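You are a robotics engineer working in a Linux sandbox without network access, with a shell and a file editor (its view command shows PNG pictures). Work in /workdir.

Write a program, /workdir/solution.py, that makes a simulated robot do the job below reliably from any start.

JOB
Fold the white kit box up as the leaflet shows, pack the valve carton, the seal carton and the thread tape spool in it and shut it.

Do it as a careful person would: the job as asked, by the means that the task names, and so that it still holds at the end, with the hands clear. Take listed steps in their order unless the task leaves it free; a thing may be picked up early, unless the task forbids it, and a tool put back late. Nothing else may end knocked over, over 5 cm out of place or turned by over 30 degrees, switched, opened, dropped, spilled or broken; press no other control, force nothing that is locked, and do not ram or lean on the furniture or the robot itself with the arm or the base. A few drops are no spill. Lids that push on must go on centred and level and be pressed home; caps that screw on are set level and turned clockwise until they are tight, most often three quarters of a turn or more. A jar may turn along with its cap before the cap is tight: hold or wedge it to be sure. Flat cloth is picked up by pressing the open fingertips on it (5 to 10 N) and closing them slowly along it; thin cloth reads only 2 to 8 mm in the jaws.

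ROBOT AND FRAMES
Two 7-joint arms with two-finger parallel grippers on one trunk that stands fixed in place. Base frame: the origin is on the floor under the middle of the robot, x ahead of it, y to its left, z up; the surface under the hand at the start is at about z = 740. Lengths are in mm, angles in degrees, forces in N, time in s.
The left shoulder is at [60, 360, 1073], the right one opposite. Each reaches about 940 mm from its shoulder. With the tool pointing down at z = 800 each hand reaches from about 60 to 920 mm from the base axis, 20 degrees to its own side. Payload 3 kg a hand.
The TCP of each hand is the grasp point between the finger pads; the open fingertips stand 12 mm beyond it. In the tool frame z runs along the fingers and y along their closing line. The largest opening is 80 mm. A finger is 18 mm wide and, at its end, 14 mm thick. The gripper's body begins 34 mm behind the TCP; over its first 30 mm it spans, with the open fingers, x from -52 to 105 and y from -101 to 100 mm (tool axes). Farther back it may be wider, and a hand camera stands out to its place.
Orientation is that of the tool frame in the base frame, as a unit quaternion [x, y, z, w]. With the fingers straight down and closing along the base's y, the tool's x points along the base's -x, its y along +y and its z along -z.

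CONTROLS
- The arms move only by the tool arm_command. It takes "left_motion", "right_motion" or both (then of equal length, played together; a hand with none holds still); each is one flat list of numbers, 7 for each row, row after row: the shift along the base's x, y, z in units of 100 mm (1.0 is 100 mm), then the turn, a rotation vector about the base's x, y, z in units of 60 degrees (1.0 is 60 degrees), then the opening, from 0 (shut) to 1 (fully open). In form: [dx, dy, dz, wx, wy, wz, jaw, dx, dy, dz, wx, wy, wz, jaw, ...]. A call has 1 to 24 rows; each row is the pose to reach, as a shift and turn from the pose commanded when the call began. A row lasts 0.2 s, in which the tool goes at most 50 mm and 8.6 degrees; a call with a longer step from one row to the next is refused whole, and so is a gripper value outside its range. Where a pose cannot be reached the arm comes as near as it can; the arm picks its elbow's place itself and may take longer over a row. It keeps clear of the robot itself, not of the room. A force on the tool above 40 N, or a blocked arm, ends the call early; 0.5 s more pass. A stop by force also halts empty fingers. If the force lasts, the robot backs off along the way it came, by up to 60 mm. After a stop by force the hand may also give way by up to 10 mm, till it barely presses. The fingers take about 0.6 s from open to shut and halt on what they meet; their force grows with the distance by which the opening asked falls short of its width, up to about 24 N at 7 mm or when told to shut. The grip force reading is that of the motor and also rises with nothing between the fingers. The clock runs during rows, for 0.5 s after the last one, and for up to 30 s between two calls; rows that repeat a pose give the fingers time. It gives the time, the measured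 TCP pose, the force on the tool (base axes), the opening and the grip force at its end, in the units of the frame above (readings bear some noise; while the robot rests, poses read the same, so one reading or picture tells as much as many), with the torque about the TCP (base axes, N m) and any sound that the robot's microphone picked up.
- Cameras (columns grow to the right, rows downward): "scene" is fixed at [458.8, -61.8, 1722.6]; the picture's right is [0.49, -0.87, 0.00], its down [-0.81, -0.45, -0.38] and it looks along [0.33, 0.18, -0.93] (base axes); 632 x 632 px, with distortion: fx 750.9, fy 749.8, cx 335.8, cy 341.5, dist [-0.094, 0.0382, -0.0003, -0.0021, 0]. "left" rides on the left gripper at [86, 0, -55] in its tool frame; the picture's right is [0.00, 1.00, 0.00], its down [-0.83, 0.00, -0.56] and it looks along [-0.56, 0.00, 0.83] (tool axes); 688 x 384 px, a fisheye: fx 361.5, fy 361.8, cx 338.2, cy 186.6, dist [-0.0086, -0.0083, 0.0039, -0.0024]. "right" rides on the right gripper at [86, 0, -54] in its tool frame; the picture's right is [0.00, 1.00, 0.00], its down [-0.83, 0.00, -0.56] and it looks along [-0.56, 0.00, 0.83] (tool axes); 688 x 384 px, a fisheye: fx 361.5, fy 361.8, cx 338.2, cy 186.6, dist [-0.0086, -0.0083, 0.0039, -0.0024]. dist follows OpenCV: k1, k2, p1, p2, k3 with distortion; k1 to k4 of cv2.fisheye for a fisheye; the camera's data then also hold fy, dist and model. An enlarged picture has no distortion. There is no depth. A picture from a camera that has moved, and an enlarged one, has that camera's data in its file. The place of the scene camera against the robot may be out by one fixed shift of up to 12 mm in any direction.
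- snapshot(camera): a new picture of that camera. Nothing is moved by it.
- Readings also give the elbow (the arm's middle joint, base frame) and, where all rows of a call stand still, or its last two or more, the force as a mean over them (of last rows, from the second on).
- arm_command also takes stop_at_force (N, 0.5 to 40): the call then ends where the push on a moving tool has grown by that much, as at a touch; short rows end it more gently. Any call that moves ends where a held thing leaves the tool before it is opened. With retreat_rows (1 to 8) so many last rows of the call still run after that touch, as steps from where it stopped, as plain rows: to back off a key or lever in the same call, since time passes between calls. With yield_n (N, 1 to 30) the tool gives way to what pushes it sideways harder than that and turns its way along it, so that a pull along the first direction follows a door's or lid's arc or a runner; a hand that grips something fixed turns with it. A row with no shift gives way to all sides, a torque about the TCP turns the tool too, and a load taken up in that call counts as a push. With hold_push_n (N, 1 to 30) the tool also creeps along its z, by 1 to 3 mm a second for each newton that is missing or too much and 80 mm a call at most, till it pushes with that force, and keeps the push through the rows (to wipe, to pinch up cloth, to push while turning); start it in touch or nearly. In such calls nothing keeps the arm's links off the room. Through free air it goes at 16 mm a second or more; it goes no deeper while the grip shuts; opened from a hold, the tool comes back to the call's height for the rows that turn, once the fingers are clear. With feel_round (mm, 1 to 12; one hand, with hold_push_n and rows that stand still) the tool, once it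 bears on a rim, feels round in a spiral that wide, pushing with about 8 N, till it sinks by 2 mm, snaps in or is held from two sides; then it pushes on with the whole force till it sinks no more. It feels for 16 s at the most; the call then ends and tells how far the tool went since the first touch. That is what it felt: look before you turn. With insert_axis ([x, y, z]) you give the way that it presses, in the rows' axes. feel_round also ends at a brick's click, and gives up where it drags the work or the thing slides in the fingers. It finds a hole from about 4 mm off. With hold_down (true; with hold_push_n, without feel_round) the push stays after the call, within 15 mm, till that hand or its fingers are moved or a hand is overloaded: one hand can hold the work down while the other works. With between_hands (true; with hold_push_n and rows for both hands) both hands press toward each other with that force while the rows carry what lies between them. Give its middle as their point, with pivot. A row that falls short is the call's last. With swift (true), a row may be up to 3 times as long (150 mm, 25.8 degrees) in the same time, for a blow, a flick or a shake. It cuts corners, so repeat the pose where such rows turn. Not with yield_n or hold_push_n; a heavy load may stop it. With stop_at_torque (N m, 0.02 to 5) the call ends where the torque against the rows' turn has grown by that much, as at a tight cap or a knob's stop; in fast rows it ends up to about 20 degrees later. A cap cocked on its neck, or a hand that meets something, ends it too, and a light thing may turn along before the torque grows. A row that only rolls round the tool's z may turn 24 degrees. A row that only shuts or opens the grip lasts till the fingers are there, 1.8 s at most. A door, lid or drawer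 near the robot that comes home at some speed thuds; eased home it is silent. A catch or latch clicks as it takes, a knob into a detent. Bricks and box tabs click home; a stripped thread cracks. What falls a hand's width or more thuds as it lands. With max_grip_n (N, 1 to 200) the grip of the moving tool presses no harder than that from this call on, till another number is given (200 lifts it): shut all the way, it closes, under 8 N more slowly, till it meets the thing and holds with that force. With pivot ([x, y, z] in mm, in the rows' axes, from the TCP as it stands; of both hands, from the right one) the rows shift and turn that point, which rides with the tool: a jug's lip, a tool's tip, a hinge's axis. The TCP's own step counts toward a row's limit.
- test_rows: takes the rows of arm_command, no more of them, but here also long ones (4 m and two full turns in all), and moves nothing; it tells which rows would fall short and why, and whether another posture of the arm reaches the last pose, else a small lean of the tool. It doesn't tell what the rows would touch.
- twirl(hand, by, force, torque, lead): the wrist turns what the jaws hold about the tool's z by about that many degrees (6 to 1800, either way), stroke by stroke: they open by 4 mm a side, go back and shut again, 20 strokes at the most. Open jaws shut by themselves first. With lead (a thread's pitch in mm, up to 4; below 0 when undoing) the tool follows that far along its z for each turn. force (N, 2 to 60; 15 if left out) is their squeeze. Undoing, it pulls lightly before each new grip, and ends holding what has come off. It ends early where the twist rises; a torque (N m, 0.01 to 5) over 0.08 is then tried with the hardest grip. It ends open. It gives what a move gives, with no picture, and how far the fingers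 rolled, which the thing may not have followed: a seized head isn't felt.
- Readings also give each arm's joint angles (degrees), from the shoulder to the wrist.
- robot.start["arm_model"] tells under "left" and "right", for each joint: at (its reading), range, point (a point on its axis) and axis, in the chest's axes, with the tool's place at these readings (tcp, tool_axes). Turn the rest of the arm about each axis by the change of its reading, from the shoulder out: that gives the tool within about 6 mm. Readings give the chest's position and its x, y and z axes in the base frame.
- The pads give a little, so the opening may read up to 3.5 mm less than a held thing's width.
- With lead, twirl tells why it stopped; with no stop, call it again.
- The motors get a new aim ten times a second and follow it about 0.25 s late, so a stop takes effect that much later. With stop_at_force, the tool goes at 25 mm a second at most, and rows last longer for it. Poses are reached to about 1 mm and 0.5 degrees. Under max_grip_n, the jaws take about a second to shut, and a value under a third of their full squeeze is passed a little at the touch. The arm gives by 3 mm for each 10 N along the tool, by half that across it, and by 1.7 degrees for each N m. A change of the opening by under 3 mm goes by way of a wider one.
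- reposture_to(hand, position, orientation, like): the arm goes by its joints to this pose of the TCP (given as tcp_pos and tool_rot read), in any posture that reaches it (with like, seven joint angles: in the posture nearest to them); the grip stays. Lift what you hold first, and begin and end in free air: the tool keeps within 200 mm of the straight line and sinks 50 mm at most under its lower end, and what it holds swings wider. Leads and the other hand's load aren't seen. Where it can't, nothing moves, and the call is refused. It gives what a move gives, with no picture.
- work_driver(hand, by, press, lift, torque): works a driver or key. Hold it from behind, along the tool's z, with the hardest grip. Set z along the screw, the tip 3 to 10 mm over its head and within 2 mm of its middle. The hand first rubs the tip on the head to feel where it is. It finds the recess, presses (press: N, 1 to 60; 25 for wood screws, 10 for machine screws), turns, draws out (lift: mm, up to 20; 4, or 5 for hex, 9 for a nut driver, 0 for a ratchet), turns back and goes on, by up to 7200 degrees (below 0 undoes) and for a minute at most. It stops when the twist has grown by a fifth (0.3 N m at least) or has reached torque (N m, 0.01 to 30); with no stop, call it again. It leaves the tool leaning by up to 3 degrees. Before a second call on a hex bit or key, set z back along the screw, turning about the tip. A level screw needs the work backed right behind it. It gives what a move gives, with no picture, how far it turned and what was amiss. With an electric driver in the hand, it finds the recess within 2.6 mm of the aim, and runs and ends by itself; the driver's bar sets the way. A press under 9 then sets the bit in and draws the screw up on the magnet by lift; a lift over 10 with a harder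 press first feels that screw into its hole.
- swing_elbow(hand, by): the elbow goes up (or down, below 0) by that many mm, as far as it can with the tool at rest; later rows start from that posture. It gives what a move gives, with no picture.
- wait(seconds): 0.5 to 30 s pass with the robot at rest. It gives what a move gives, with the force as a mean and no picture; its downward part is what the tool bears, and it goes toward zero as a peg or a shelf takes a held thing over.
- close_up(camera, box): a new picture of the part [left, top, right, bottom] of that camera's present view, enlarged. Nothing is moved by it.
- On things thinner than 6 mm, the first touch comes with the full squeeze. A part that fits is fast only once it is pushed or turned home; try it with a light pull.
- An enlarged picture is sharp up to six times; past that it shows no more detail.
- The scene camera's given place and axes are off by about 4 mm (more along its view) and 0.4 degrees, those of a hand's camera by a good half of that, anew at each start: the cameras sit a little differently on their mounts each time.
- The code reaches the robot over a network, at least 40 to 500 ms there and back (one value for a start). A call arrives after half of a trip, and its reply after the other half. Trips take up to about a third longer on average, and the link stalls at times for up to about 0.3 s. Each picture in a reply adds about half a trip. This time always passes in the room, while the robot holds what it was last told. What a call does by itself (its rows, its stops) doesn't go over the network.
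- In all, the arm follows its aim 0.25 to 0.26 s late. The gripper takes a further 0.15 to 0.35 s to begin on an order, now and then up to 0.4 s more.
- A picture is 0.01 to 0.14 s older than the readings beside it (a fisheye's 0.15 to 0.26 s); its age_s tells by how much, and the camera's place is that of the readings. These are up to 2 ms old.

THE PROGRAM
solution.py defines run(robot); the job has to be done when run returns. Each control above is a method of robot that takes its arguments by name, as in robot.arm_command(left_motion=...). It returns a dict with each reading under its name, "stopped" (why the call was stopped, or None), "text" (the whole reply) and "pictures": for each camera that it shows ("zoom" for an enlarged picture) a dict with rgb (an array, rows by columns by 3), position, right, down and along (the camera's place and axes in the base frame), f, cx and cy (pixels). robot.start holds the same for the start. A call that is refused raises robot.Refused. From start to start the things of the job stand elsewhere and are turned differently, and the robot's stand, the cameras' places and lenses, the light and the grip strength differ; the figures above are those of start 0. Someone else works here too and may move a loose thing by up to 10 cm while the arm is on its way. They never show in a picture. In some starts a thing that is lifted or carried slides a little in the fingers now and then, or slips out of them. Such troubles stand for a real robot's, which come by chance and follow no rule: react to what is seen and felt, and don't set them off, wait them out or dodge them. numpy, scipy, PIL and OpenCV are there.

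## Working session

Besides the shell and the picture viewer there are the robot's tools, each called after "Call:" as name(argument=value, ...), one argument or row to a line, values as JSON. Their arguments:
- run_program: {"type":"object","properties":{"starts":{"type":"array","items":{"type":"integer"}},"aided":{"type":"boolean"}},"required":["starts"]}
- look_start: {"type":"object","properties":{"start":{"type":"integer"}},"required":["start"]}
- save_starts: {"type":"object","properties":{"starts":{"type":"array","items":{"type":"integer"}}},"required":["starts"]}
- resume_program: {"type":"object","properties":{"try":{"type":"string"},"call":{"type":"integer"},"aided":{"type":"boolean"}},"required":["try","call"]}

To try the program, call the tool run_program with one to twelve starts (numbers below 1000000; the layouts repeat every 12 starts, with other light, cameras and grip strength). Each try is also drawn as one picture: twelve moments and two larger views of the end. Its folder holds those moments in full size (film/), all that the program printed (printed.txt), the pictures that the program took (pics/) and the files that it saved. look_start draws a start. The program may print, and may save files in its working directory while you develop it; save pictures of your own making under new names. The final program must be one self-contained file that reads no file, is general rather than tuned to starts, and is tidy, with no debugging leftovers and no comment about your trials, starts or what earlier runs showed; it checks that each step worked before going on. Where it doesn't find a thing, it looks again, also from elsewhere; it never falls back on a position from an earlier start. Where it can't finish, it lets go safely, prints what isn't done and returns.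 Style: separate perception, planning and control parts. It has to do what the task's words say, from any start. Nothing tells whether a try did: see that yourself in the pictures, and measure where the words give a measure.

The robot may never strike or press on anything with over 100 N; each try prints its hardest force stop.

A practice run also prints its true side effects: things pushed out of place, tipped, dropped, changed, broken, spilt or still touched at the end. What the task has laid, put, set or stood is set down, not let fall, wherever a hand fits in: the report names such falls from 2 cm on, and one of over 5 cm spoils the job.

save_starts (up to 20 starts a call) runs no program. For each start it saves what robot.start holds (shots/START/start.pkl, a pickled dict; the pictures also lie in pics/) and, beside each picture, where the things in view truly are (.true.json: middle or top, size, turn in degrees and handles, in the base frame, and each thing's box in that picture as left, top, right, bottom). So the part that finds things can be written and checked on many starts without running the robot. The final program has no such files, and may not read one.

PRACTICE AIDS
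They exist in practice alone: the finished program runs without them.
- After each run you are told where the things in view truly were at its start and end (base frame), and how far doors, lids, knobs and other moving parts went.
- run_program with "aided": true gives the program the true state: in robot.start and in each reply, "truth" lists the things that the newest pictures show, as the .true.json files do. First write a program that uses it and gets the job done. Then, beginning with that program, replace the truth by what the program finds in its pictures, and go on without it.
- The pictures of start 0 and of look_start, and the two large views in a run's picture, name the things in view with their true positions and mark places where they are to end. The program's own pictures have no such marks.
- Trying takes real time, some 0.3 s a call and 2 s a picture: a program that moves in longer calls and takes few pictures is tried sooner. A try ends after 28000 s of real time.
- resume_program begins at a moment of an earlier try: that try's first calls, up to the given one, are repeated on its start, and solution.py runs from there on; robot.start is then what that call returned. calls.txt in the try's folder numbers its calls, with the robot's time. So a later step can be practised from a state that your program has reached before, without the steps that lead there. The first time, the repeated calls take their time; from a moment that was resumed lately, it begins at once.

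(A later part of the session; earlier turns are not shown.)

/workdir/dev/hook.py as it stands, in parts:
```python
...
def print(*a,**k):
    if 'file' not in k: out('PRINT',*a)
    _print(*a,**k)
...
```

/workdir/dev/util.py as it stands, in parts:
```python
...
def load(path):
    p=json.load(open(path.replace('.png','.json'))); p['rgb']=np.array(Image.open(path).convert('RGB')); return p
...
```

```bash
cd /workdir && cat src/3_planning.py
```

```text
# ------------------------------------------------------------------------------------------------
# Planning
# ------------------------------------------------------------------------------------------------

TRAY = {"near side": 90, "far side": 90}
WORK_Y = 160.0  # where both arms reach all of the box
EDGE_TO_MIDDLE = 47.0  # the near side and the corner of the front wall overhang the table by this


def wrist_turn(hand, axes):
    """The tool's turn about the vertical, counted within the range of that wrist."""
    turn = np.degrees(np.arctan2(-axes[0, 1] - axes[1, 0], axes[1, 1] - axes[0, 0]))
    return wrap(turn, middle=-56 if hand == "left" else 65)


def route(hand, start, goal, height):
    """Up to a height above the table and across to over the goal, turning as the wrist allows."""
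    up, over = (pose.moved(Z * max(0.0, TABLE_Z + height - pose.position[2]))
                for pose in (start, goal))
    middle = up.toward(over, 0.5)
    first, last = wrist_turn(hand, start.axes), wrist_turn(hand, goal.axes)
    if abs(first - last) > 120:
        middle.axes = rot(Z, (first + last) / 2) @ DOWN
    return [up, middle, over]


def viewpoints(frame, back=55, height=265, turn=0):
    """Poses from which both hand cameras see what lies at a frame, one from either end."""
    return {hand: Pose(frame.centre + [-back, y, height], rot(Z, turn) @ DOWN, OPEN)
            for hand, y in zip(HANDS, (190, -170))}


def aside(hand):
    """A pose that leaves the box to the other arm."""
    return Pose([480, 530 if hand == "left" else -260, TABLE_Z + 265], DOWN, OPEN)


def work_place(edge):
    """Where the blank is folded, given the table's near edge (a frame with x across it)."""
    along = (WORK_Y - edge.centre[1]) / edge.axes[1, 1]
    return Frame(edge.world([EDGE_TO_MIDDLE, along, 0]), edge.yaw)


class Press:
    """The lowest corner of the fingertips over a point of a frame."""

    def __init__(self, point, lean, gap, camera=-X):
        self.point, self.gap = np.array(point, float), gap
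        self.axes = upright(camera, lean)
        corners = [(sx * FINGER_HALF_WIDTH, sy * (gap / 2 + FINGER_THICK), TIP)
                   for sx in (-1, 1) for sy in (-1, 1)]
        self.corner = min(corners, key=lambda corner: self.axes[2] @ corner)

    def pose(self, frame, above=0.0):
        return frame.pose(self.point + Z * above, self.axes, self.gap, self.corner)


DRAG = {"left": Press((0, 200, CARD), (-8, 8), 0), "right": Press((-20, -120, CARD), (-8, -8), 0)}
LEVER = Press((-125, -70, CARD), (-12, -12), 0)
HOLD_BASE = Press((30, 42, CARD), (12, -5), 76)


def hold_far_side(box, gap, above=0.0):
    """Jaws astride the back end of the upright far side, the hand leaning toward the lid."""
    return box.pose([BASE_X, 80, 36 + above], upright(Y, (0, 30)), gap, (0, 0, TIP))


def hold_front_wall(box, x=-40):
    """A fingertip on top of the finished front wall, the hand leaning away from the tray."""
    return box.pose([x, -88, RIM], upright(-Y, (-8, -30)), 0,
                    (FINGER_HALF_WIDTH, FINGER_THICK, TIP))


class Prise:
    """Open jaws astride a side's crease: the outer finger's pad hooks under the side and the
    inner fingertip stands on the base, so that tilting the hand starts the fold."""

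    GAP = 48

    def __init__(self, box, sx):
        self.box, self.outward, self.camera = box, sx * X, sx * Y
        self.crease = np.array([sx * BASE_X, 20.0 if sx > 0 else -10.0, 0.0])

    def axes(self, lean):
        return rot(np.cross(Z, self.outward), lean) @ upright(self.camera, -6 * self.camera[:2])

    def hook(self, out, height, lean, gap=GAP):
        """The pose by the upper corner of the outer finger's pad."""
        return self.box.pose(self.crease + self.outward * out + Z * height, self.axes(lean), gap,
                             (FINGER_HALF_WIDTH, gap / 2, -6))

    def heel(self, out, height, lean):
        """The pose by the outer corner of the inner fingertip."""
        point = self.crease + self.outward * out + Z * height - 2 * FINGER_HALF_WIDTH * self.camera
        return self.box.pose(point, self.axes(lean), self.GAP,
                             (-FINGER_HALF_WIDTH, -self.GAP / 2 - FINGER_THICK, TIP))

    def tilt(self):
        return [self.heel(-24, 4, 0)] + [self.heel(-24, 1, lean) for lean in (-6, -12, -18, -24)]

    def leave(self):
        return ([self.heel(-24, 2, lean) for lean in (-18, -12, -6)]
                + [self.heel(-24, 7, 5), self.heel(-14, 12, 8), self.heel(-10, 70, 8)])


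def push_side(box, sx, angle, off=0.0, above=0.0):
    """Shut fingers against the outside of a side that stands at this angle."""
    lean = np.interp(angle, [90, 150], [15, 22])
    up_finger = np.interp(angle, [20, 50, 95, 110], [10, 13, 13, 0])
    out = SIDE_HEIGHT - np.interp(angle, [95, 110, 150], [0, 13, 11])
    name = f"{SIDE_NAME[sx]} side"
    point = folded_point(name, {name: angle}, [sx * (BASE_X + out), 0, 0]) + [sx * off, 0, above]
    return box.pose(point, upright(rot(Z, 15) @ X * sx, (sx * lean, sx * 8)), 0,
                    (-FINGER_HALF_WIDTH, -FINGER_THICK, TIP - up_finger))


class Pinch(namedtuple("Pinch", "panel tip fingers camera gap overfold dwell rest")):
    """How a panel is gripped (given on the flat blank), how far and how long it is folded over,
    and the angle that it then springs back to."""

    def pose(self, box, angle, gap, back=0.0):
        turn, shift = panel_motion(self.panel, {**box.angles, **TRAY, self.panel: angle})
        fingers = unit([*self.fingers, 0])
        point = turn @ ([*self.tip, CARD / 2] - fingers * back) + shift
        return box.pose(point, turn @ tool_axes(fingers, np.array([*self.camera, 0.0])), gap,
                        (0, 0, TIP))

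    def arc(self, box, start, end):
        return [self.pose(box, angle, 0) for angle in steps(start, end, 7)]


def ear_pinch(sx, end):
    sy, camera = (-1, (0, -1)) if end == "front" else (1, (0, sx))
    return Pinch(f"{SIDE_NAME[sx]} {end} ear", (sx * 124, sy * 131), (-sx, 0), camera,
                 56, 148, 4, 85)


def wing_pinch(sx):
    return Pinch(f"{SIDE_NAME[sx]} wing", (sx * 112, 284), (-sx * 0.43, -0.9), (-1, 0),
                 70, 100, 0, 52)


FLAP_PINCH = Pinch("flap", (20, 349), (-0.3, -1), (-1, 0), 70, 118, 8, 68)


def lift_front(box, x, angle, out, tilt=-20, gap=OPEN):
    """A finger's pad under the end of the front strip (front wall, wall top and inner wall)."""
    point = folded_point("front wall", {"front wall": angle}, [x, -BASE_Y - out, 0])
    return box.pose(point, rot(Y, -10) @ rot(X, -tilt) @ DOWN, gap, (0, -gap / 2, -6))


class RollOver:
    """Raise the front strip with the back of a finger, push it over the ears and draw its end
    down the inside, which leaves the doubled wall between the jaws."""

    def __init__(self, box):
        self.box = box

    def pose(self, y, z, tilt, up_finger=0.0, gap=60.0, sideways=18.0, back=FINGER_THICK):
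        return self.box.pose([-8, y, z], rot(Y, -sideways) @ rot(X, -tilt) @ DOWN, gap,
                             (0, gap / 2 + back, TIP - up_finger))

    def behind(self, angle):
        c, s = cos_sin(angle)
        return self.pose(-BASE_Y - 111 * c - CARD / 2, CARD / 2 + 111 * s, -20, TIP)

    def on_top(self, angle, out, tilt):
        c, s = cos_sin(angle)
        return self.pose(-BASE_Y + out * s - CARD / 2 * c, 54.7 + out * c + CARD / 2 * s, tilt)

    def inside(self, angle):
        c, s = cos_sin(angle)
        y = -84.5 + 44 * s - CARD / 2 * c
        return self.pose(y, max(14, 55.5 + 44 * c + CARD / 2 * s), 0, gap=y + BASE_Y + CARD / 2,
                         sideways=np.interp(angle, [100, 125], [18, 0]), back=0)

    def over(self):
        return [self.on_top(*stage) for stage in ((20, 46, -20), (35, 46, -20), (50, 46, -20),
                                                  (65, 46, -15), (80, 46, -12), (88, 52, -8),
                                                  (93, 65, 0))]

    def down(self, start=100):
        return [self.inside(angle) for angle in range(start, 161, 5)]

    def gather(self):
        """For a strip that is creased already: the outer finger raises the wall, then the inner
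        fingertip comes down on the strip's end."""
        def outer_tip(angle, out, tilt, gap):
            point = folded_point("front wall", {"front wall": angle}, [-8, -BASE_Y - out, 0])
            return self.box.pose(point, rot(X, tilt) @ DOWN, gap, (0, -gap / 2, TIP))

        start = self.box.angles["front wall"]
        clear = outer_tip(start, 46, 35, OPEN).moved(self.box.axes @ [0, -15, 0])
        return ([clear] + [outer_tip(angle, 46, 35, OPEN) for angle in (start, *steps(start, 91, 8))]
                + [outer_tip(91, *stage) for stage in ((45, 35, 56), (43, 20, 54), (40, 8, 53),
                                                       (34, 0, 49))])

    def squeeze(self, width, tilt, gap=0.0, height=14.0):
        return self.box.pose([-8, -BASE_Y - CARD / 2 + width / 2, height], rot(X, tilt) @ DOWN,
                             gap, (0, 0, TIP))

    def shut(self):
        return [self.squeeze(22, -3, 20), self.squeeze(19, -5, 10)] + [self.squeeze(18, -5)] * 3

    def rock(self):
        """Rocking the squeezed wall works its tabs along the base into their slots."""
        return [self.squeeze(*stage)
                for stage in ((17, -1), (15, 3), (13, 7), (12, 11), (11, 5), (10, 0))]


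def tip_tray(frame, angle, gap, back=0.0):
    """Jaws astride the front wall, the tray tipped up by this angle about its back crease."""
    turn, crease = rot(X, -angle), np.array([0, BASE_Y, CARD / 2])
    return frame.pose(crease + turn @ ([0, -88, 17 + back] - crease), turn @ DOWN, gap, (0, 0, TIP))


GRIP_REACH = 822.0  # from the shoulder, with the hand leaning a little
GRIP_HEIGHT = 8.5  # of the fingertips above the underside of a thing
LOWEST_IN_TRAY = 12.0  # of the fingertips, with the gripper's body clear of the rim


def grip_item(item, place, height, gap):
    """The right hand astride a thing's width, its fingertips at this height."""
    inward = SHOULDER["right"] - place.centre[:2]
    lean = unit(inward) * np.interp(np.linalg.norm(inward), [GRIP_REACH - 40, GRIP_REACH], [0, 10])
    camera = rot(Z, wrap(place.yaw, 180, 50)) @ -X
    return Frame(place.centre, 0).pose([0, 0, height], upright(camera, lean), gap, (0, 0, TIP))


def fetch_item(item, place):
    """For a thing out of the grip's reach: a press on its top and the place to draw it to."""
    inward = SHOULDER["right"] - place.centre[:2]
    beyond = np.linalg.norm(inward) - GRIP_REACH
    if beyond <= 0:
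        return None
    heading = np.degrees(np.arctan2(-inward[1], -inward[0]))
    start = Frame(place.centre, heading)
    axes, edge = upright(-X, (-40, 0)), (FINGER_HALF_WIDTH, 0, TIP)
    return start.pose([-6, 0, item.height], axes, 0, edge), -start.axes[:, 0] * (beyond + 8)


def lid_angles(slope):
    """Back wall and lid for a lid that rises by this angle, with the back wall up first."""
    return {"back wall": min(90, 180 - slope), "lid": max(0, 90 - slope)}


def push_wing(frame, sx, angles, wing, off=0.0):
    """Shut fingers against the outside of a wing, near its front end."""
    name = f"{SIDE_NAME[sx]} wing"
    out = np.interp(wing, [50, 85], [46, 33])
    point = folded_point(name, {**angles, name: wing},
                         [sx * (WING_CREASE + out), LID_CREASE + 135, 0])
    touch = (-FINGER_HALF_WIDTH, -sx * np.interp(wing, [50, 90], [10, FINGER_THICK]),
             TIP - np.interp(wing, [50, 80], [6, 0]))
    axes = rot(X, -20 * sx) @ upright(X * sx, (24 if sx > 0 else -30, 0))
    return frame.pose(point + X * sx * off, axes, 0, touch)


WINGS_IN = 100.0
LID_SWING = ((118, 0), (90, -10), (68, -20), (68, -35), (66, -50), (58, -55), (50, -60), (42, -63),
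             (34, -65), (24, -66))


def swing_lid(box, sx):
    """The path that carries the lid over by its wings. It runs ahead of the lid's own arc, so
    that the tray is dragged and its friction keeps the back wall upright."""
    start = push_wing(box, sx, box.angles, WINGS_IN)
    crest = push_wing(box, sx, lid_angles(LID_SWING[0][0]), WINGS_IN).position[2]
    slope = 180 - box.angles["back wall"] - box.angles["lid"]
    stages = [(slope, 0)] + [stage for stage in LID_SWING if stage[0] < slope]
    path = [start]
    for first, last in zip(stages, stages[1:]):
        for slope, ahead in steps(first, last, 4):
            pose = push_wing(box, sx, lid_angles(slope), WINGS_IN)
            path.append(pose.moved(box.axes @ [0, ahead, min(0, crest - pose.position[2])]))
    return path


def tuck_flap(box, slope, flap, off=0.0):
    """One fingertip on the lid and the other on the flap, astride the crease between them."""
    angles = {**lid_angles(slope), "flap": flap}
    on_lid = folded_point("lid", angles, [0, FLAP_CREASE - 26, -off])
    on_flap = folded_point("flap", angles, [0, FLAP_CREASE + 22, -off])
    closing = unit(on_lid - on_flap)
    return box.pose((on_lid + on_flap) / 2, np.column_stack([-X, closing, np.cross(-X, closing)]),
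                    np.linalg.norm(on_lid - on_flap), (0, 0, TIP))


def press_lid(box, height):
    return box.pose([0, -66, height], upright(-Y, (0, -8)), 50, (FINGER_HALF_WIDTH, 0, TIP))


def against_wall(box, outward, off=0.0, height=22.0):
    """Both open fingers against the outside of the wall that faces this way."""
    point = outward * (np.abs(outward) @ [BASE_X, BASE_Y, 0] + CARD / 2 + off) + Z * height
    return box.pose(point, upright(outward, 12 * outward[:2]), 70, (-FINGER_HALF_WIDTH, 0, TIP))
```

```bash
cd /workdir && cat src/4_control.py src/5_job.py
```

```text
# ------------------------------------------------------------------------------------------------
# Control
# ------------------------------------------------------------------------------------------------

class Setback(Exception):
    """A move did not go as planned; the step is to be looked at and tried again."""


class Arms:
    """Runs paths of poses on one or both arms."""

    ROWS_PER_CALL = 24
    GIVE = 0.45  # mm for each newton that a fingertip presses
    ELBOW_UP = [0, 0, 0, 130, 0, 50, 0]

    def __init__(self, robot):
        self.robot = robot
        self.reading = robot.start
        self.aim = {hand: self.pose(hand) for hand in HANDS}
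        self.clicks = 0

    def pose(self, hand):
        return Pose(self.reading[f"{hand}_tcp_pos"],
                    Rotation.from_quat(self.reading[f"{hand}_tool_rot"]).as_matrix(),
                    np.clip(self.reading[f"{hand}_finger_gap"], 0, OPEN))

    def force(self, hand):
        return np.array(self.reading[f"{hand}_ft_force"])

    def wait(self, seconds):
        if seconds:
            self.reading = self.robot.wait(seconds=seconds)

    def rows(self, paths, step, turn):
        """Cut the paths, played side by side, into rows of at most this step and turn."""
        paths = {hand: path if isinstance(path, list) else [path] for hand, path in paths.items()}
        rows = {hand: [self.aim[hand]] for hand in paths}
        for i in range(max(map(len, paths.values()))):
            legs = {hand: (rows[hand][-1], path[min(i, len(path) - 1)])
                    for hand, path in paths.items()}
            count = int(np.ceil(max(max(a.distance(b) / step, a.turn(b) / turn, 0.5)
                                    for a, b in legs.values())))
            for hand, (a, b) in legs.items():
                rows[hand] += [a.toward(b, (k + 1) / count) for k in range(count)]
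        return {hand: poses[1:] for hand, poses in rows.items()}

    def command(self, rows, options):
        """One call of the robot; it tells why that was stopped, if it was."""
        motions = {}
        for hand, poses in rows.items():
            aim = self.aim[hand]
            motions[f"{hand}_motion"] = [
                float(value) for pose in poses
                for value in (*(pose.position - aim.position) / 100,
                              *turn_between(aim.axes, pose.axes) / 60,
                              np.clip(pose.gap / OPEN, 0, 1))]
        self.reading = self.robot.arm_command(**motions, **options)
        self.aim.update({hand: poses[-1] for hand, poses in rows.items()})
        self.clicks += str(self.reading.get("heard")).count("click")
        stopped = self.reading["stopped"]
        worst_miss = 0.0
        for hand in HANDS:
            reached = self.pose(hand).moved(gap=self.aim[hand].gap)
            short = any(key.startswith(f"{hand} hand out of reach") for key in self.reading)
            if short and not stopped:
                miss = reached.distance(self.aim[hand]) + reached.turn(self.aim[hand])
                worst_miss = max(worst_miss, miss)
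            if short or (stopped and (hand in rows or f"({hand} hand" in stopped)):
                self.aim[hand] = reached
        if worst_miss > 12:
            raise Setback("a pose is out of reach")
        return stopped

    def move(self, step=40, turn=8, guard=None, grip=None, carrying=False, **paths):
        """Follow the paths. With a guard, stop at a touch of that force and return False."""
        options = {key: value for key, value in (("stop_at_force", guard), ("max_grip_n", grip))
                   if value}
        rows = self.rows(paths, step, turn)
        done, total = 0, len(next(iter(rows.values())))
        while done < total:
            chunk = {hand: poses[done:done + self.ROWS_PER_CALL] for hand, poses in rows.items()}
            stopped = self.command(chunk, options)
            if not stopped:
                done += self.ROWS_PER_CALL
            elif "left the tool" in stopped:
                if carrying:
                    raise Setback(stopped)
                reached = min(done + int(stopped.split()[3]), total - 1)
                rest = {hand: poses[reached:] for hand, poses in rows.items()}
                return self.move(step, turn, guard, grip, **rest)
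            elif guard:
                return False
            else:
                raise Setback(stopped)
        return True

    def creep(self, step=5, guard=7, **paths):
        """Follow the paths slowly through what should be free air."""
        if not self.move(step=step, guard=guard, **paths):
            raise Setback("something is in the way")

    def hover(self, height, **goals):
        self.move(**{hand: route(hand, self.aim[hand], goal, height)
                     for hand, goal in goals.items()})

    def travel(self, height=100, slow=70, **goals):
        """Go over everything to the goals, feeling the way down the last stretch."""
        self.hover(height, **goals)
        self.move(step=25, **{
            hand: goal.moved(Z * min(slow, self.aim[hand].position[2] - goal.position[2]))
            for hand, goal in goals.items()})
        self.creep(**goals)

    def press(self, force, **touches):
        """From just above these touching poses, press down with a force."""
        self.move(step=4, **{hand: pose.moved(-Z * force * self.GIVE)
                             for hand, pose in touches.items()})
        for _ in range(4):
            lack = {hand: force - self.force(hand)[2] for hand in touches}
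            if max(map(abs, lack.values())) < 1.5:
                return
            self.move(**{hand: self.aim[hand].moved(-Z * np.clip(0.9 * self.GIVE * newtons, -4, 3))
                         for hand, newtons in lack.items()})
        if min(self.force(hand)[2] for hand in touches) < force / 3:
            raise Setback("there is nothing under the fingers")

    def jaws(self, hand, gap, grip=None):
        """Set the opening, give the fingers time, and tell the opening that they reached."""
        self.move(grip=grip, **{hand: [self.aim[hand].moved(gap=gap)] * 4})
        return self.pose(hand).gap

    def rise(self, by, *hands):
        self.move(step=12, **{hand: self.aim[hand].moved(Z * by) for hand in hands})

    def raise_elbows(self):
        """Undo a drift of the elbows to the side. The hands have to be in free air."""
        for hand in HANDS:
            joints = self.reading[f"{hand}_joint angles"]
            if abs(joints[2]) > 30:
                aim = self.aim[hand]
                try:
                    self.reading = self.robot.reposture_to(
                        hand=hand, position=aim.position.tolist(), like=self.ELBOW_UP,
                        orientation=Rotation.from_matrix(aim.axes).as_quat().tolist())
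                except self.robot.Refused:
                    continue
                self.aim[hand] = self.pose(hand).moved(gap=aim.gap)

    def let_go(self):
        """Open jaws that hold something and draw low hands back along their fingers."""
        for hand in HANDS:
            try:
                held = self.pose(hand).gap
                if held > self.aim[hand].gap + 1.2:
                    self.jaws(hand, min(OPEN, held + (20 if held < 30 else 6)), grip=200)
                aim = self.aim[hand]
                if aim.position[2] < TABLE_Z + 200:
                    self.move(step=6, guard=15, **{hand: aim.moved(Z * 25 - aim.axes[:, 2] * 30)})
            except Setback:
                continue


# ------------------------------------------------------------------------------------------------
# The job
# ------------------------------------------------------------------------------------------------

Step = namedtuple("Step", "name done act tries", defaults=(3,))


class Unfinished(Exception):
    """The job cannot go on."""


class Job:
    """The steps of the leaflet, the packing and the shutting. Each action notes what it expects
    of the box; the look that follows it measures the box, and that decides whether it is done."""

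    def __init__(self, robot):
        self.arms = Arms(robot)
        self.eyes = Eyes(robot)
        self.box = None
        self.edge = None
        self.touched = set()
        self.packed = {}

    def steps(self):
        def folded(least, *names):
            return lambda: all(self.box.angles[name] >= least for name in names)

        def pinching(fold, pinch, least):
            return Step(f"fold the {pinch.panel} in", folded(least, pinch.panel),
                        lambda: fold(pinch))

        def packing(item):
            return Step(f"pack the {item.name}", lambda: item in self.packed,
                        lambda: self.pack(item), 6)

        return [
            Step("bring the blank to the table's edge", self.at_work_place, self.drag_blank, 6),
            Step("start the far side", folded(15, "far side"), self.start_far_side),
            Step("start the near side", folded(15, "near side"), self.start_near_side),
            Step("stand the sides up", folded(85, "far side", "near side"), self.stand_sides),
            *[pinching(self.fold_front_ear, ear_pinch(sx, "front"), 72) for sx in SIDE_NAME],
            Step("raise the front wall", folded(22, "front wall"), self.raise_front),
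            Step("roll the front wall over and lock it", self.front_locked, self.lock_front),
            Step("press the tabs home", lambda: self.arms.clicks >= 2, self.seat_tabs),
            *[pinching(self.fold_back_ear, ear_pinch(sx, "back"), 72) for sx in SIDE_NAME],
            Step("raise the back wall", folded(22, "back wall"), self.raise_back),
            *[pinching(self.fold_lid_part, wing_pinch(sx), 38) for sx in SIDE_NAME],
            pinching(self.fold_lid_part, FLAP_PINCH, 52),
            *[packing(item) for item in ITEMS],
            Step("bring the lid over with its wings inside", self.wings_inside, self.swing_lid),
            Step("tuck the flap in and press the lid home", self.lid_home, self.shut_lid),
            Step("push the box back from the table's edge", self.on_table, self.push_back),
        ]

    def run(self):
        todo = self.steps()
        try:
            self.survey()
            while todo:
                self.complete(todo[0])
                todo.pop(0)
        except (Unfinished, Setback, self.arms.robot.Refused) as trouble:
            self.arms.let_go()
            print(f"Stopped: {trouble}. Not done: {'; '.join(step.name for step in todo)}.")

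    def complete(self, step):
        for _ in range(step.tries):
            if step.done():
                return
            try:
                step.act()
            except Setback as setback:
                print(f"Setback in the step '{step.name}': {setback}")
                self.arms.let_go()
            self.look()
        if not step.done():
            raise Unfinished(f"the step '{step.name}' did not work")

    # Looking

    def survey(self):
        raise NotImplementedError

    def look(self):
        raise NotImplementedError

    def expect(self, angles):
        self.box = self.box.folded(angles)
        self.touched |= set(angles)

    # What counts as done

    def at_work_place(self):
        goal = work_place(self.edge)
        across, along, _ = goal.local(self.box.centre)
        return abs(across) < 3 and abs(along) < 12 and abs(wrap(self.box.yaw - goal.yaw)) < 1.5

    def front_locked(self):
        angles = self.box.angles
        return angles["front wall"] > 82 and angles["wall top"] + angles["inner wall"] > 165

    def wings_inside(self):
        angles = self.box.angles
        return (angles["back wall"] > 80 and angles["lid"] > 48
                and min(angles["near wing"], angles["far wing"]) > 78)

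    def lid_home(self):
        angles = self.box.angles
        return angles["back wall"] > 85 and angles["back wall"] + angles["lid"] > 178

    def on_table(self):
        return self.edge.local(self.box.centre)[0] > BASE_X + 5

    # Folding

    def hold(self, hand, touch, force, height=100):
        self.arms.travel(height, **{hand: touch.moved(Z * 10)})
        self.arms.press(force, **{hand: touch})

    def stand_aside(self, hand):
        self.arms.hover(265, **{hand: aside(hand)})

    def hold_tray(self):
        self.arms.travel(slow=45, left=hold_far_side(self.box, 50))
        if not 1 < self.arms.jaws("left", 0) < 8:
            raise Setback("the far side is not between the fingers")

    def release_tray(self):
        self.arms.jaws("left", 40)
        self.arms.rise(40, "left")

    def drag_blank(self):
        arms, box, goal = self.arms, self.box, work_place(self.edge)
        arms.travel(slow=30, **{hand: DRAG[hand].pose(box, 9) for hand in HANDS})
        arms.press(6, **{hand: DRAG[hand].pose(box) for hand in HANDS})
        depth = {hand: arms.aim[hand].position - DRAG[hand].pose(box).position for hand in HANDS}
        self.box = box.placed(goal)
        arms.move(step=7, **{hand: [DRAG[hand].pose(box.toward(goal, share)).moved(depth[hand])
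                                    for share in (0.25, 0.5, 0.75, 1)] for hand in HANDS})
        arms.rise(30, *HANDS)

    def prise(self, hand, prise):
        self.arms.move(step=4, turn=3, **{hand: prise.tilt()})
        self.arms.move(step=15, turn=6, **{hand: prise.leave()})

    def start_far_side(self):
        """Pressing on the overhang lifts the far side off the table, so a finger gets under it."""
        arms, box, prise = self.arms, self.box, Prise(self.box, 1)
        self.expect({"far side": 26})
        arms.travel(slow=30, left=prise.hook(60, 60, 12, OPEN), right=LEVER.pose(box, 12))
        arms.move(step=4, right=LEVER.pose(box, -14))
        under = SIDE_HEIGHT - 11
        arms.move(step=8, left=[prise.hook(60, 25, 12, OPEN), prise.hook(under, 25, 12, OPEN),
                                prise.hook(under, 28, 18)])
        arms.move(right=[LEVER.pose(box, above) for above in (-8, -3, 17, 77)])
        self.prise("left", prise)

    def start_near_side(self):
        arms, prise = self.arms, Prise(self.box, -1)
        self.stand_aside("left")
        self.expect({"near side": 26})
        arms.travel(slow=40, right=prise.hook(64, -5, 34))
        under = SIDE_HEIGHT - 8
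        arms.move(step=6, right=[prise.hook(under, -5, 34), prise.hook(under, 1, 28)])
        self.prise("right", prise)

    def stand_sides(self):
        """Both sides are folded far over, against each other, so that they spring back upright."""
        arms, box = self.arms, self.box

        def both(angles, **offsets):
            return {hand: [push_side(box, sx, angle, **offsets) for angle in angles]
                    for hand, sx in zip(HANDS, SIDE_NAME)}

        start = min(box.angles["far side"], box.angles["near side"]) - 4
        self.expect({"far side": 90, "near side": 90,
                     **{name: box.angles[name] for name in PANELS if name.endswith("ear")}})
        arms.travel(**{hand: path[0] for hand, path in both([start], off=12).items()})
        arms.move(step=5, **both([start, *steps(start, 145, 5), *steps(145, OVER, 1.5)]))
        arms.wait(8)
        arms.move(**both(steps(OVER, 70, 8)))
        arms.move(**both([70], off=10, above=50))

    def fold_by_pinch(self, hand, pinch, start, back):
        """Grip a panel that stands at about the angle start, coming from `back` behind it."""
        arms, box = self.arms, self.box
        self.expect({pinch.panel: pinch.rest})
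        arms.travel(260, **{hand: pinch.pose(box, start, pinch.gap, back)}, slow=30)
        arms.creep(**{hand: pinch.pose(box, start, pinch.gap)})
        if not 1 < arms.jaws(hand, 0) < 8:
            raise Setback(f"the {pinch.panel} is not between the fingers")
        arms.move(**{hand: pinch.arc(box, start, pinch.overfold)})
        arms.wait(pinch.dwell)
        arms.move(**{hand: pinch.arc(box, pinch.overfold, pinch.rest)})
        free = pinch.gap - 31
        arms.jaws(hand, free)
        arms.move(step=20, **{hand: pinch.pose(box, pinch.rest, free, 45)})

    def fold_front_ear(self, pinch):
        self.hold_tray()
        angle = self.box.angles[pinch.panel]
        self.fold_by_pinch("right", pinch, max(angle, angle / 2), 20)
        self.release_tray()

    def fold_back_ear(self, pinch):
        self.hold("right", hold_front_wall(self.box), 6)
        angle = self.box.angles[pinch.panel]
        self.fold_by_pinch("left", pinch, max(angle, angle / 2), 20)
        self.arms.rise(20, "right")

    def fold_lid_part(self, pinch):
        self.hold("right", hold_front_wall(self.box), 6)
        self.fold_by_pinch("left", pinch, self.box.angles[pinch.panel], 38)
        self.arms.rise(20, "right")

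    def raise_front(self):
        """The front strip is hooked where it overhangs the table and creased at its foot."""
        arms, box = self.arms, self.box
        arms.travel(left=HOLD_BASE.pose(box, 10), right=lift_front(box, -78, -2, 128, -23))
        arms.press(7.5, left=HOLD_BASE.pose(box))
        self.expect({"front wall": 30})
        arms.move(step=5, right=[lift_front(box, -78, -2, 106, -23),
                                 lift_front(box, -78, 5, 106, -23), lift_front(box, -78, 16, 106)])
        arms.move(step=8, right=[lift_front(box, -40, 17, 106)] + [
            lift_front(box, -15, angle, np.interp(angle, [18, 60], [106, 101]),
                       gap=np.interp(angle, [18, 60], [OPEN, 40]))
            for angle in (18, 30, 45, 60, 66)])
        free = lift_front(box, -15, 40, 135, gap=50)
        arms.move(step=15, right=[lift_front(box, -15, angle, 103, gap=50) for angle in (60, 45)]
                  + [free, free.moved(box.axes @ [0, -50, 30])])
        arms.rise(70, "left")

    def lock_front(self):
        arms, box, roll = self.arms, self.box, RollOver(self.box)
        start, curl = box.angles["front wall"], box.angles["wall top"] + box.angles["inner wall"]
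        self.hold_tray()
        self.expect({"front wall": 90, "wall top": 81, "inner wall": 98,
                     "near front ear": 90, "far front ear": 90, **TRAY})
        try:
            if curl < 35:
                arms.travel(right=roll.behind(start).moved(box.axes @ [0, -25, 0]))
                arms.move(step=8, right=[roll.behind(a) for a in (start, *steps(start, 90, 15))])
                arms.move(step=4, right=roll.over())
                arms.move(step=6, turn=6, right=roll.down())
            elif curl < 140:
                path = roll.gather()
                arms.travel(150, right=path[0])
                arms.creep(guard=15, right=path + roll.down(125))
            else:
                arms.travel(right=roll.inside(135))
                arms.move(step=6, right=roll.down(140))
            for _ in range(3):
                arms.move(right=roll.shut())
                arms.move(turn=1.5, right=roll.rock())
                if arms.pose("right").gap < 11:
                    break
        finally:
            arms.jaws("right", OPEN)
            arms.rise(75, "right")
        self.release_tray()

    def seat_tabs(self):
        """A press on the wall's top sends the tabs home that did not click by themselves."""
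        self.stand_aside("left")
        for x in (-40, 40):
            if self.arms.clicks < 2:
                self.hold("right", hold_front_wall(self.box, x), 8)
                self.arms.rise(20, "right")

    def raise_back(self):
        """The tray is tipped up on its back wall and set down again, which lifts the lid."""
        arms, box, goal = self.arms, self.box, work_place(self.edge)
        self.stand_aside("right")
        arms.travel(left=tip_tray(box, 0, 36))
        if not 6 < arms.jaws("left", 0) < 14:
            raise Setback("the front wall is not between the fingers")
        self.expect({"back wall": 33})
        arms.move(left=[tip_tray(box, angle, 0) for angle in steps(0, 90, 7)])
        arms.wait(8)
        arms.move(left=[tip_tray(box, angle, 0) for angle in steps(90, 0, 7)])
        self.box = self.box.placed(goal)
        arms.move(step=10, turn=3, left=tip_tray(goal, 0, 0))
        arms.jaws("left", 36)
        arms.move(left=[tip_tray(goal, 0, 36, 70), goal.pose([0, 50, 265], DOWN, 36)])

    # Packing

    def find(self, item):
        raise NotImplementedError

    def pack(self, item):
        arms = self.arms
        self.stand_aside("left")
        place = self.find(item)
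        fetch = fetch_item(item, place)
        if fetch:
            touch, pull = fetch
            self.hold("right", touch, 4)
            arms.move(step=5, right=arms.aim["right"].moved(pull))
            arms.move(step=10, right=arms.aim["right"].moved(Z * 40 + unit(pull) * 10))
            place = self.find(item)
        gap = item.width + 16
        arms.hover(110, right=grip_item(item, place, 60, gap))
        arms.move(step=25, right=grip_item(item, place, 60, gap))
        self.check(item)
        arms.creep(right=grip_item(item, place, GRIP_HEIGHT, gap))
        if abs(arms.jaws("right", 0, grip=16) - item.width) > 5:
            raise Setback(f"the {item.name} is not between the fingers")
        slot = Frame(self.box.world([*item.slot, 0]), self.box.yaw)
        arms.move(step=15, carrying=True, right=grip_item(item, place, 45, 0))
        arms.move(step=25, carrying=True,
                  right=route("right", arms.aim["right"], grip_item(item, slot, 78, 0), 90))
        self.check(item)
        arms.move(step=5, guard=4, carrying=True, right=grip_item(item, slot, LOWEST_IN_TRAY, 0))
        arms.jaws("right", item.width + 6, grip=200)
        arms.rise(75, "right")
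        self.packed[item] = slot

    # Shutting

    def swing_lid(self):
        arms, box = self.arms, self.box
        sides = dict(zip(HANDS, SIDE_NAME))
        start = min(box.angles["far wing"], box.angles["near wing"]) - 4
        arms.travel(215, **{hand: push_wing(box, sx, box.angles, start, 12)
                            for hand, sx in sides.items()})
        arms.move(step=4, **{hand: [push_wing(box, sx, box.angles, wing)
                                    for wing in (start, *steps(start, WINGS_IN, 5))]
                             for hand, sx in sides.items()})
        self.box = box.placed(Frame(box.world([0, -72, 0]), box.yaw))
        self.expect({"back wall": 90, "lid": 61, "near wing": 88, "far wing": 88,
                     "near back ear": 90, "far back ear": 90})
        arms.move(step=10, **{hand: swing_lid(box, sx) for hand, sx in sides.items()})
        arms.move(step=3, **{hand: arms.aim[hand].moved(box.axes[:, 0] * sx * 10)
                             for hand, sx in sides.items()})
        arms.move(step=20, **{hand: arms.aim[hand].moved(box.axes @ [0, 30, 70]) for hand in HANDS})

    def shut_lid(self):
        arms, box = self.arms, self.box
        slope, flap = 180 - box.angles["back wall"] - box.angles["lid"], box.angles["flap"]
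        arms.travel(190, left=against_wall(box, Y, 10))
        arms.move(step=3, left=against_wall(box, Y))
        self.expect({"back wall": 90, "lid": 90, "flap": 90})
        if slope > 12:
            arms.travel(190, slow=40, right=tuck_flap(box, slope, flap, 8))
            stages = [(slope, flap), (min(slope, 23), 111), (16, 111), (12, 107)]
            path = [tuck_flap(box, *stage) for first, last in zip(stages, stages[1:])
                    for stage in steps(first, last, 3)]
            arms.move(step=3, right=[tuck_flap(box, slope, flap)] + path)
            free = tuck_flap(box, 12, 95, 3)
            arms.move(step=6, right=[free, free.moved(Z * 35)])
        arms.travel(125, right=press_lid(box, 100))
        arms.move(step=4, guard=9, right=press_lid(box, RIM - 4))
        arms.move(step=10, right=press_lid(box, 100), left=against_wall(box, Y, 10, 70))

    def push_back(self):
        arms, box = self.arms, self.box
        way = BASE_X + 25 - self.edge.local(box.centre)[0]
        self.stand_aside("left")
        arms.travel(right=against_wall(box, -X, 12))
        self.box = box.placed(Frame(box.world([way, 0, 0]), box.yaw))
        arms.creep(guard=6, right=against_wall(box, -X, -way))
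        arms.move(step=12, right=[against_wall(box, -X, 15 - way, height) for height in (22, 80)])


def run(robot):
    Job(robot).run()
```

```bash
cd /workdir && cat dev/hook.py B L dev/util.py
```

```text
# ---- dev hooks
import json,pickle,os,time as _time
np.set_printoptions(precision=1,suppress=True,linewidth=200)
TN={'near side':'left side','far side':'right side','near front ear':'left front ear','far front ear':'right front ear','near back ear':'left back ear','far back ear':'right back ear','front wall':'front wall','wall top':'wall top','inner wall':'inner wall','back wall':'back wall','lid':'lid','near wing':'left lid wing','far wing':'right lid wing','flap':'lid flap'}
SN=dict(zip(TN,'LS RS LFE RFE LBE RBE FW WT IW BW LID LW RW FL'.split()))
ANG={}; PREV={}; LASTT={}
def out(*a):
    with open('log.txt','a') as f: print(*a,file=f)
def truth(r):
    T={t['name']:t for t in r.get('truth') or []}; k='white kit box '
    LASTT.update(T); ANG.update({n:T[k+t]['now'] for n,t in TN.items() if k+t in T}); return T
def true_box(r):
    T=truth(r); a=[]; w=[]; k='white kit box '
    if 'white kit box' in T: a.append((0,0)); w.append(T['white kit box']['centre'][:2])
    if k+'back wall' not in T and k+'lid' in T and k+'front wall' in T:
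        d=np.subtract(T[k+'lid']['pivot'],T[k+'front wall']['pivot']); ANG['back wall']=np.degrees(np.arctan2(d[2],np.hypot(*d[:2])-183))
    for n,t in TN.items():
        if k+t in T: a.append(folded_point(n,ANG,[*PANELS[n].hinge,1.5])[:2]); w.append(T[k+t]['pivot'][:2])
    if len(a)<3: return None
    a=np.array(a,float); w=np.array(w,float); a0=a-a.mean(0); w0=w-w.mean(0)
    yaw=np.degrees(np.arctan2((a0[:,0]*w0[:,1]-a0[:,1]*w0[:,0]).sum(),(a0*w0).sum()))
    return Box(w.mean(0)-rot(Z,yaw)[:2,:2]@a.mean(0),yaw,ANG)
def fv(v): return ','.join('%.1f'%x for x in v)
def changes(r):
    T=truth(r); s=''
    for n in ['white kit box']+[i.name for i in ITEMS]:
        b=T.get(n)
        if b:
            v=np.array([*b['centre'],b['yaw'],b['tilt']])
            if n not in PREV or np.abs(PREV[n]-v).max()>1: s+='%s %d,%d,%d y%d t%d '%(n[:5],*v); PREV[n]=v
    for n,a in ANG.items():
        if abs(PREV.get(n,0)-a)>=1.5: s+=f"{SN[n]}={a:.0f} "; PREV[n]=a
    return s
_command=Arms.command
def command(self,rows,options):
    import inspect
    try: return _command(self,rows,options)
    finally:
        r=self.reading; fr=[f for f in inspect.stack(0) if isinstance(f.frame.f_locals.get('self'),Job)]
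        s=f"  {fr[0].function[:12]}:{fr[0].lineno-fr[0].frame.f_code.co_firstlineno} t{r['t']:.1f}" if fr else f"  t{r['t']:.1f}"
        for h in HANDS:
            m=self.pose(h); F=self.force(h); e=m.position-self.aim[h].position; s+=f" |{h[0]}"
            if np.linalg.norm(F)>2: s+=f" F{fv(F)}"
            if np.linalg.norm(e)>4: s+=f" e{fv(e)}"
            if abs(m.gap-self.aim[h].gap)>1: s+=f" g{m.gap:.1f}"
        s+=' | '+changes(r)
        for k,v in r.items():
            if 'out of reach' in k: s+=f' SHORT {k[:5]} {v[:110]}'
        if r.get('heard'): s+=f" HEARD {r['heard']}"
        if r['stopped']: s+=' STOP '+r['stopped'][11:90]
        out(s)
        with open('rec.jsonl','a') as f: print(json.dumps({'r':{k:v for k,v in r.items() if k not in ('text','pictures','arm_model')},'cmd':{h:[p.position.tolist(),p.axes.tolist(),p.gap] for h,p in self.aim.items()}},default=str),file=f)
Arms.command=command
def bdump(b): return None if b is None else (b.centre[:2].tolist(),b.yaw,{k:float(v) for k,v in b.angles.items()})
def fdump(f): return None if f is None else (f.centre[:2].tolist(),f.yaw)
_complete=Job.complete
def complete(self,step):
    i=[s.name for s in self.steps()].index(step.name)
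    if not FIRST<=i<=LAST: return
    out('==',i,step.name,'t%.1f'%self.arms.reading['t'])
    with open('state.jsonl','a') as f: print(json.dumps(dict(i=i,t=self.arms.reading['t'],box=bdump(self.box),edge=fdump(self.edge),ang=ANG,clicks=self.arms.clicks,packed={k.name:fdump(v) for k,v in self.packed.items()},mount={h:list(v) for h,v in getattr(self.eyes,'mounts',{}).items()},aim={h:[p.position.tolist(),p.axes.tolist(),p.gap] for h,p in self.arms.aim.items()})),file=f)
    _complete(self,step)
Job.complete=complete
_print=print
def print(*a,**k):
    if 'file' not in k: out('PRINT',*a)
    _print(*a,**k)
def record(job,kind,pics,**kw):
    r=job.arms.reading; tb=true_box(r)
    with open('looks.pkl','ab') as f: pickle.dump(dict(kind=kind,t=r['t'],true=bdump(tb),expected=bdump(job.box),touched=sorted(job.touched),truth=truth(r),edge=fdump(job.edge),gaps={h:r[h+'_finger_gap'] for h in HANDS},pics={h:{**{k:v for k,v in p.items() if k!='rgb'},'png':cv2.imencode('.png',p['rgb'])[1]} for h,p in pics.items()},**kw),f)
def snap(job,hands=HANDS): return {h:job.arms.robot.snapshot(camera=h)['pictures'][h] for h in hands}
if TRUTH:
    class Eyes:
        def __init__(s,robot): pass
    def survey(self):
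        for turn,x in ((0,640),(180,720)):
            self.arms.hover(300,**viewpoints(Frame((x,110),0),0,330 if turn==0 else 290,turn)); self.arms.move(**viewpoints(Frame((x,110),0),0,330 if turn==0 else 290,turn)); self.arms.wait(.5); record(self,'survey',snap(self))
        self.box=true_box(self.arms.reading); self.edge=Frame((528,160),0)
    def look(self):
        self.arms.hover(265,**viewpoints(self.box)); self.arms.raise_elbows(); self.arms.wait(.5)
        if PICS: record(self,'look',snap(self))
        self.box=true_box(self.arms.reading); self.touched=set(); out('look',fv(self.box.centre[:2]),'%.1f'%self.box.yaw,' '.join('%s=%.0f'%(SN[n],a) for n,a in self.box.angles.items() if abs(a)>1))
    def find(self,item):
        self.arms.hover(265,right=Pose([640,-150,1040],DOWN,80)); self.arms.wait(.5)
        if PICS: record(self,'find',snap(self,['right']),item=item.name)
        truth(self.arms.reading); t=LASTT[item.name]; return Frame(t['centre'],0 if item.round else t['yaw'])
    def check(self,item):
        self.arms.wait(.5)
        if PICS: record(self,'check',snap(self,['right']),item=item.name)
    Job.survey,Job.look,Job.find,Job.check=survey,look,find,check
if STATE:
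    _init=Job.__init__
    def init(self,robot):
        class R:
            def __getattr__(s,k): return getattr(robot,k)
        r=R(); r.start=robot.wait(seconds=.5); _init(self,r)
    def resume(self):
        S=STATE; self.box=Box(*S['box']); self.edge=Frame(*S['edge']); ANG.update(S['ang']); self.arms.clicks=S.get('clicks',0); self.arms.aim={h:Pose(*v) for h,v in S['aim'].items()}
        self.packed={i:Frame(*S['packed'][i.name]) for i in ITEMS if i.name in S['packed']}
        if S['mount']: self.eyes.mounts={h:np.array(v) for h,v in S['mount'].items()}
    Job.__init__,Job.survey=init,resume
#!/usr/bin/env python
"""B [final] [truth] [nopics] [last=N] [run=R step=N] [NAME=value ...]"""
import sys,glob,json,ast
a=[x for x in sys.argv[1:] if '=' not in x]; kw=dict(x.split('=',1) for x in sys.argv[1:] if '=' in x)
s=''.join(open(f).read() for f in sorted(glob.glob('/workdir/src/[0-9]*.py')))
if 'final' not in a:
    st=None
    if 'run' in kw:
        d=glob.glob('/workdir/runs/%03d_start%s'%(int(kw['run'].split('@')[0]),(kw['run'].split('@')+['*'])[1]))[0]; st=[x for x in map(json.loads,open(d+'/state.jsonl')) if x['i']==int(kw['step'])][0]
        c=[l.split()[0] for l in open(d+'/calls.txt') if float(l.split()[1])<=st['t']+.051]; print('resume',d.split('/')[-1],c[-1])
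    s+=f"\nTRUTH={'truth' in a}; PICS={'nopics' not in a}; FIRST={kw.get('step',0)}; LAST={kw.get('last',99)}; STATE={st!r}\n"
    s+=''.join(f'{k}={v}\n' for k,v in kw.items() if k.isupper())+open('/workdir/dev/hook.py').read()
ast.parse(s); open('/workdir/solution.py','w').write(s)
#!/usr/bin/env python
"""L [runs...] [s=a-b] [-b brief] [-x only trouble]"""
import glob,time,re,sys,os
ds=sorted(glob.glob('/workdir/runs/*')); A=sys.argv[1:]
ids=[i for x in A if x[0].isdigit() for i in range(int(x.split('-')[0]),int(x.split('-')[-1])+1)]
sr=[x[2:].split('-') for x in A if x.startswith('s=')]; lo,hi=(int(sr[0][0]),int(sr[0][-1])) if sr else (-1,99)
print(time.strftime('%H:%M'))
ids=ids or [int(ds[-1].split("/")[-1][:3])]; st=[x[1:] for x in A if x[0]=="@"]
for d in [d for d in ds if int(d.split("/")[-1][:3]) in ids and (not st or d.split("start")[-1] in st)]:
    print('#',d.split('/')[-1]); step=-1
    if not os.path.exists(d+'/log.txt'): continue
    calls=[(l.split()[0],float(l.split()[1])) for l in open(d+'/calls.txt')]; last=''
    for l in open(d+'/log.txt'):
        if l.startswith('=='): step=int(l.split()[1])
        if not lo<=step<=hi: continue
        bad=re.search('PRINT|SHORT|passed its|block|BAD|thud',l)
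        if l.startswith('look'): last=l
        if '-x' in A and not bad: continue
        if '-b' in A and not (bad or l.startswith('look')): continue
        if re.search(r'\|l \|r \| $',l): continue
        m=re.search(r' t(\d+\.\d)',l)
        if m:
            c=[n for n,t in calls if t<=float(m[1])+.051]; l=l.replace(m[0],' #'+(c[-1] if c else '0'),1)
        print((f'{step} ' if '-x' in A or '-b' in A else '')+l.rstrip())
    if '-x' in A: print(step,last.rstrip())
import json, numpy as np, cv2
from PIL import Image
def load(path):
    p=json.load(open(path.replace('.png','.json'))); p['rgb']=np.array(Image.open(path).convert('RGB')); return p
def project(p,P):
    P=np.asarray(P,float); d=P-np.asarray(p['position'])
    x=d@np.asarray(p['right']); y=d@np.asarray(p['down']); z=d@np.asarray(p['along'])
    m=p.get('model'); fy=p.get('fy',p['f'])
    if m=='fisheye':
        r=np.hypot(x,y)+1e-9; th=np.arctan2(r,z); k=p['dist']; t2=th*th
        td=th*(1+k[0]*t2+k[1]*t2**2+k[2]*t2**3+k[3]*t2**4); a=x/r*td; b=y/r*td
    else:
        a=x/z; b=y/z
        if m=='radial':
            k1,k2,p1,p2,k3=p['dist']; r2=a*a+b*b; s=1+k1*r2+k2*r2**2+k3*r2**3
            a,b=a*s+2*p1*a*b+p2*(r2+2*a*a), b*s+p1*(r2+2*b*b)+2*p2*a*b
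    return np.stack([p['f']*a+p['cx'],fy*b+p['cy']],-1)
def rect(p,c,yaw,xr,yr,s,z=743):
    a=np.radians(yaw)
    ys=np.arange(yr[1],yr[0],-1/s); xs=np.arange(xr[1],xr[0],-1/s)
    Y,X=np.meshgrid(ys,xs)
    P=np.stack([c[0]+X*np.cos(a)-Y*np.sin(a),c[1]+X*np.sin(a)+Y*np.cos(a),np.full_like(X,z)],-1)
    uv=project(p,P).astype(np.float32)
    return cv2.remap(p['rgb'],uv[...,0],uv[...,1],cv2.INTER_CUBIC)
```

```bash
cd /workdir && cat > dev/data.py <<'E'
import pickle,glob,cv2,numpy as np
def looks(run):
    out=[]
    with open(glob.glob('/workdir/runs/'+run+'/looks.pkl')[0],'rb') as f:
        while True:
            try: d=pickle.load(f)
            except EOFError: break
            for p in d['pics'].values(): p['rgb']=cv2.imdecode(p['png'],1)
            out.append(d)
    return out
def save(name,ims,cols=2):
    h=max(i.shape[0] for i in ims); w=max(i.shape[1] for i in ims); rows=(len(ims)+cols-1)//cols
    S=np.zeros((rows*h,cols*w,3),np.uint8)
    for k,i in enumerate(ims):
        if i.ndim==2: i=np.dstack([i]*3)
        S[k//cols*h:k//cols*h+i.shape[0],k%cols*w:k%cols*w+i.shape[1]]=i
    cv2.imwrite('/workdir/tmp/'+name+'.png',S[...,::-1])
E
PYTHONPATH=dev python -c "
from data import *
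L=looks('051_start1')
for i,d in enumerate(L): print(i,d['kind'],round(d['t']),d.get('item',''),d['touched'])
save('a',[p['rgb'] for d in L[:3] for p in d['pics'].values()])
print({k:v for k,v in L[0]['pics']['left'].items() if k not in('rgb','png')})
"; ./L 51 @5 s=18-20
```

```text
15:15
# 051_start5
== 18 bring the lid over with its wings inside #319
  swing_lid:6 #326 |l F3.3,-0.9,0.7 |r F-4.1,1.9,-0.3 | white 584,145,742 y2 t0 valve 580,194,753 y-177 t0 seal  554,117,753 y-178 t0 threa 626,121,752 y-71 t0 LW=102 RW=90
  swing_lid:12 #327 |l F3.1,1.1,3.8 |r F-2.6,-0.5,1.4 | white 585,142,741 y2 t0 valve 582,191,753 y-178 t0 seal  555,115,753 y-179 t0 threa 627,118,752 y-72 t0 LBE=88 RBE=88 BW=62 LID=11 LW=94 RW=100
  swing_lid:12 #328 |l F3.1,0.8,1.2 |r F-2.7,-0.9,-0.3 | white 584,104,741 y2 t0 valve 581,152,753 y-177 t0 seal  554,75,753 y-178 t0 threa 626,79,752 y-71 t0 LBE=90 RBE=90 LID=14
  swing_lid:12 #329 |l |r | white 576,98,741 y16 t0 valve 561,143,753 y-163 t0 seal  554,60,753 y-164 t0 threa 623,80,752 y-58 t0 LID=62 LW=88 RW=87
  look:1 #332 |l |r | BW=89
look 575.8,97.6 15.9 FW=90 WT=81 IW=98 BW=89 LID=62 FL=67 RS=89 RW=87 RFE=90 RBE=90 LS=90 LW=88 LFE=90 LBE=90
== 19 tuck the flap in and press the lid home #335
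  shut_lid:11 #345 |l |r F0.6,-1.5,1.3 | LID=72 FL=104
  shut_lid:11 #346 |l F-0.7,2.1,0.3 |r F0.4,-2.0,0.8 | LID=78 FL=102
  shut_lid:13 #347 |l |r | FL=96
  shut_lid:15 #351 |l |r F0.8,-1.4,1.5 | LID=91 FL=90
  look:1 #353 |l g78.1 |r |
look 575.6,98.2 16.1 FW=90 WT=81 IW=98 BW=90 LID=91 FL=90 RS=89 RW=87 RFE=90 RBE=90 LS=89 LW=88 LFE=90 LBE=90
== 20 push the box back from the table's edge #354
  stand_aside:1 #357 |l g78.1 |r |
  push_back:4 #358 |l g78.1 |r |
  push_back:4 #359 |l g78.1 |r |
  push_back:4 #360 |l g78.1 |r |
  push_back:6 #361 |l g78.1 |r | white 636,116,741 y16 t0 valve 620,162,753 y-163 t0 seal  614,78,753 y-164 t0 threa 683,98,752 y-58 t0
  push_back:7 #362 |l g78.1 |r |
  look:1 #363 |l g78.1 |r g77.8 |
look 635.5,115.9 16.0 FW=90 WT=81 IW=98 BW=90 LID=91 FL=89 RS=89 RW=87 RFE=90 RBE=90 LS=89 LW=88 LFE=90 LBE=90Traceback (most recent call last):
  File "<string>", line 2, in <module>
    from data import *
  File "/workdir/dev/data.py", line 1, in <module>
    import pickle,glob,cv2,numpy as np
ModuleNotFoundError: No module named 'cv2'
```

View /workdir/tmp/a.png

```text
The path /workdir/tmp/a.png does not exist. Please provide a valid path.
```

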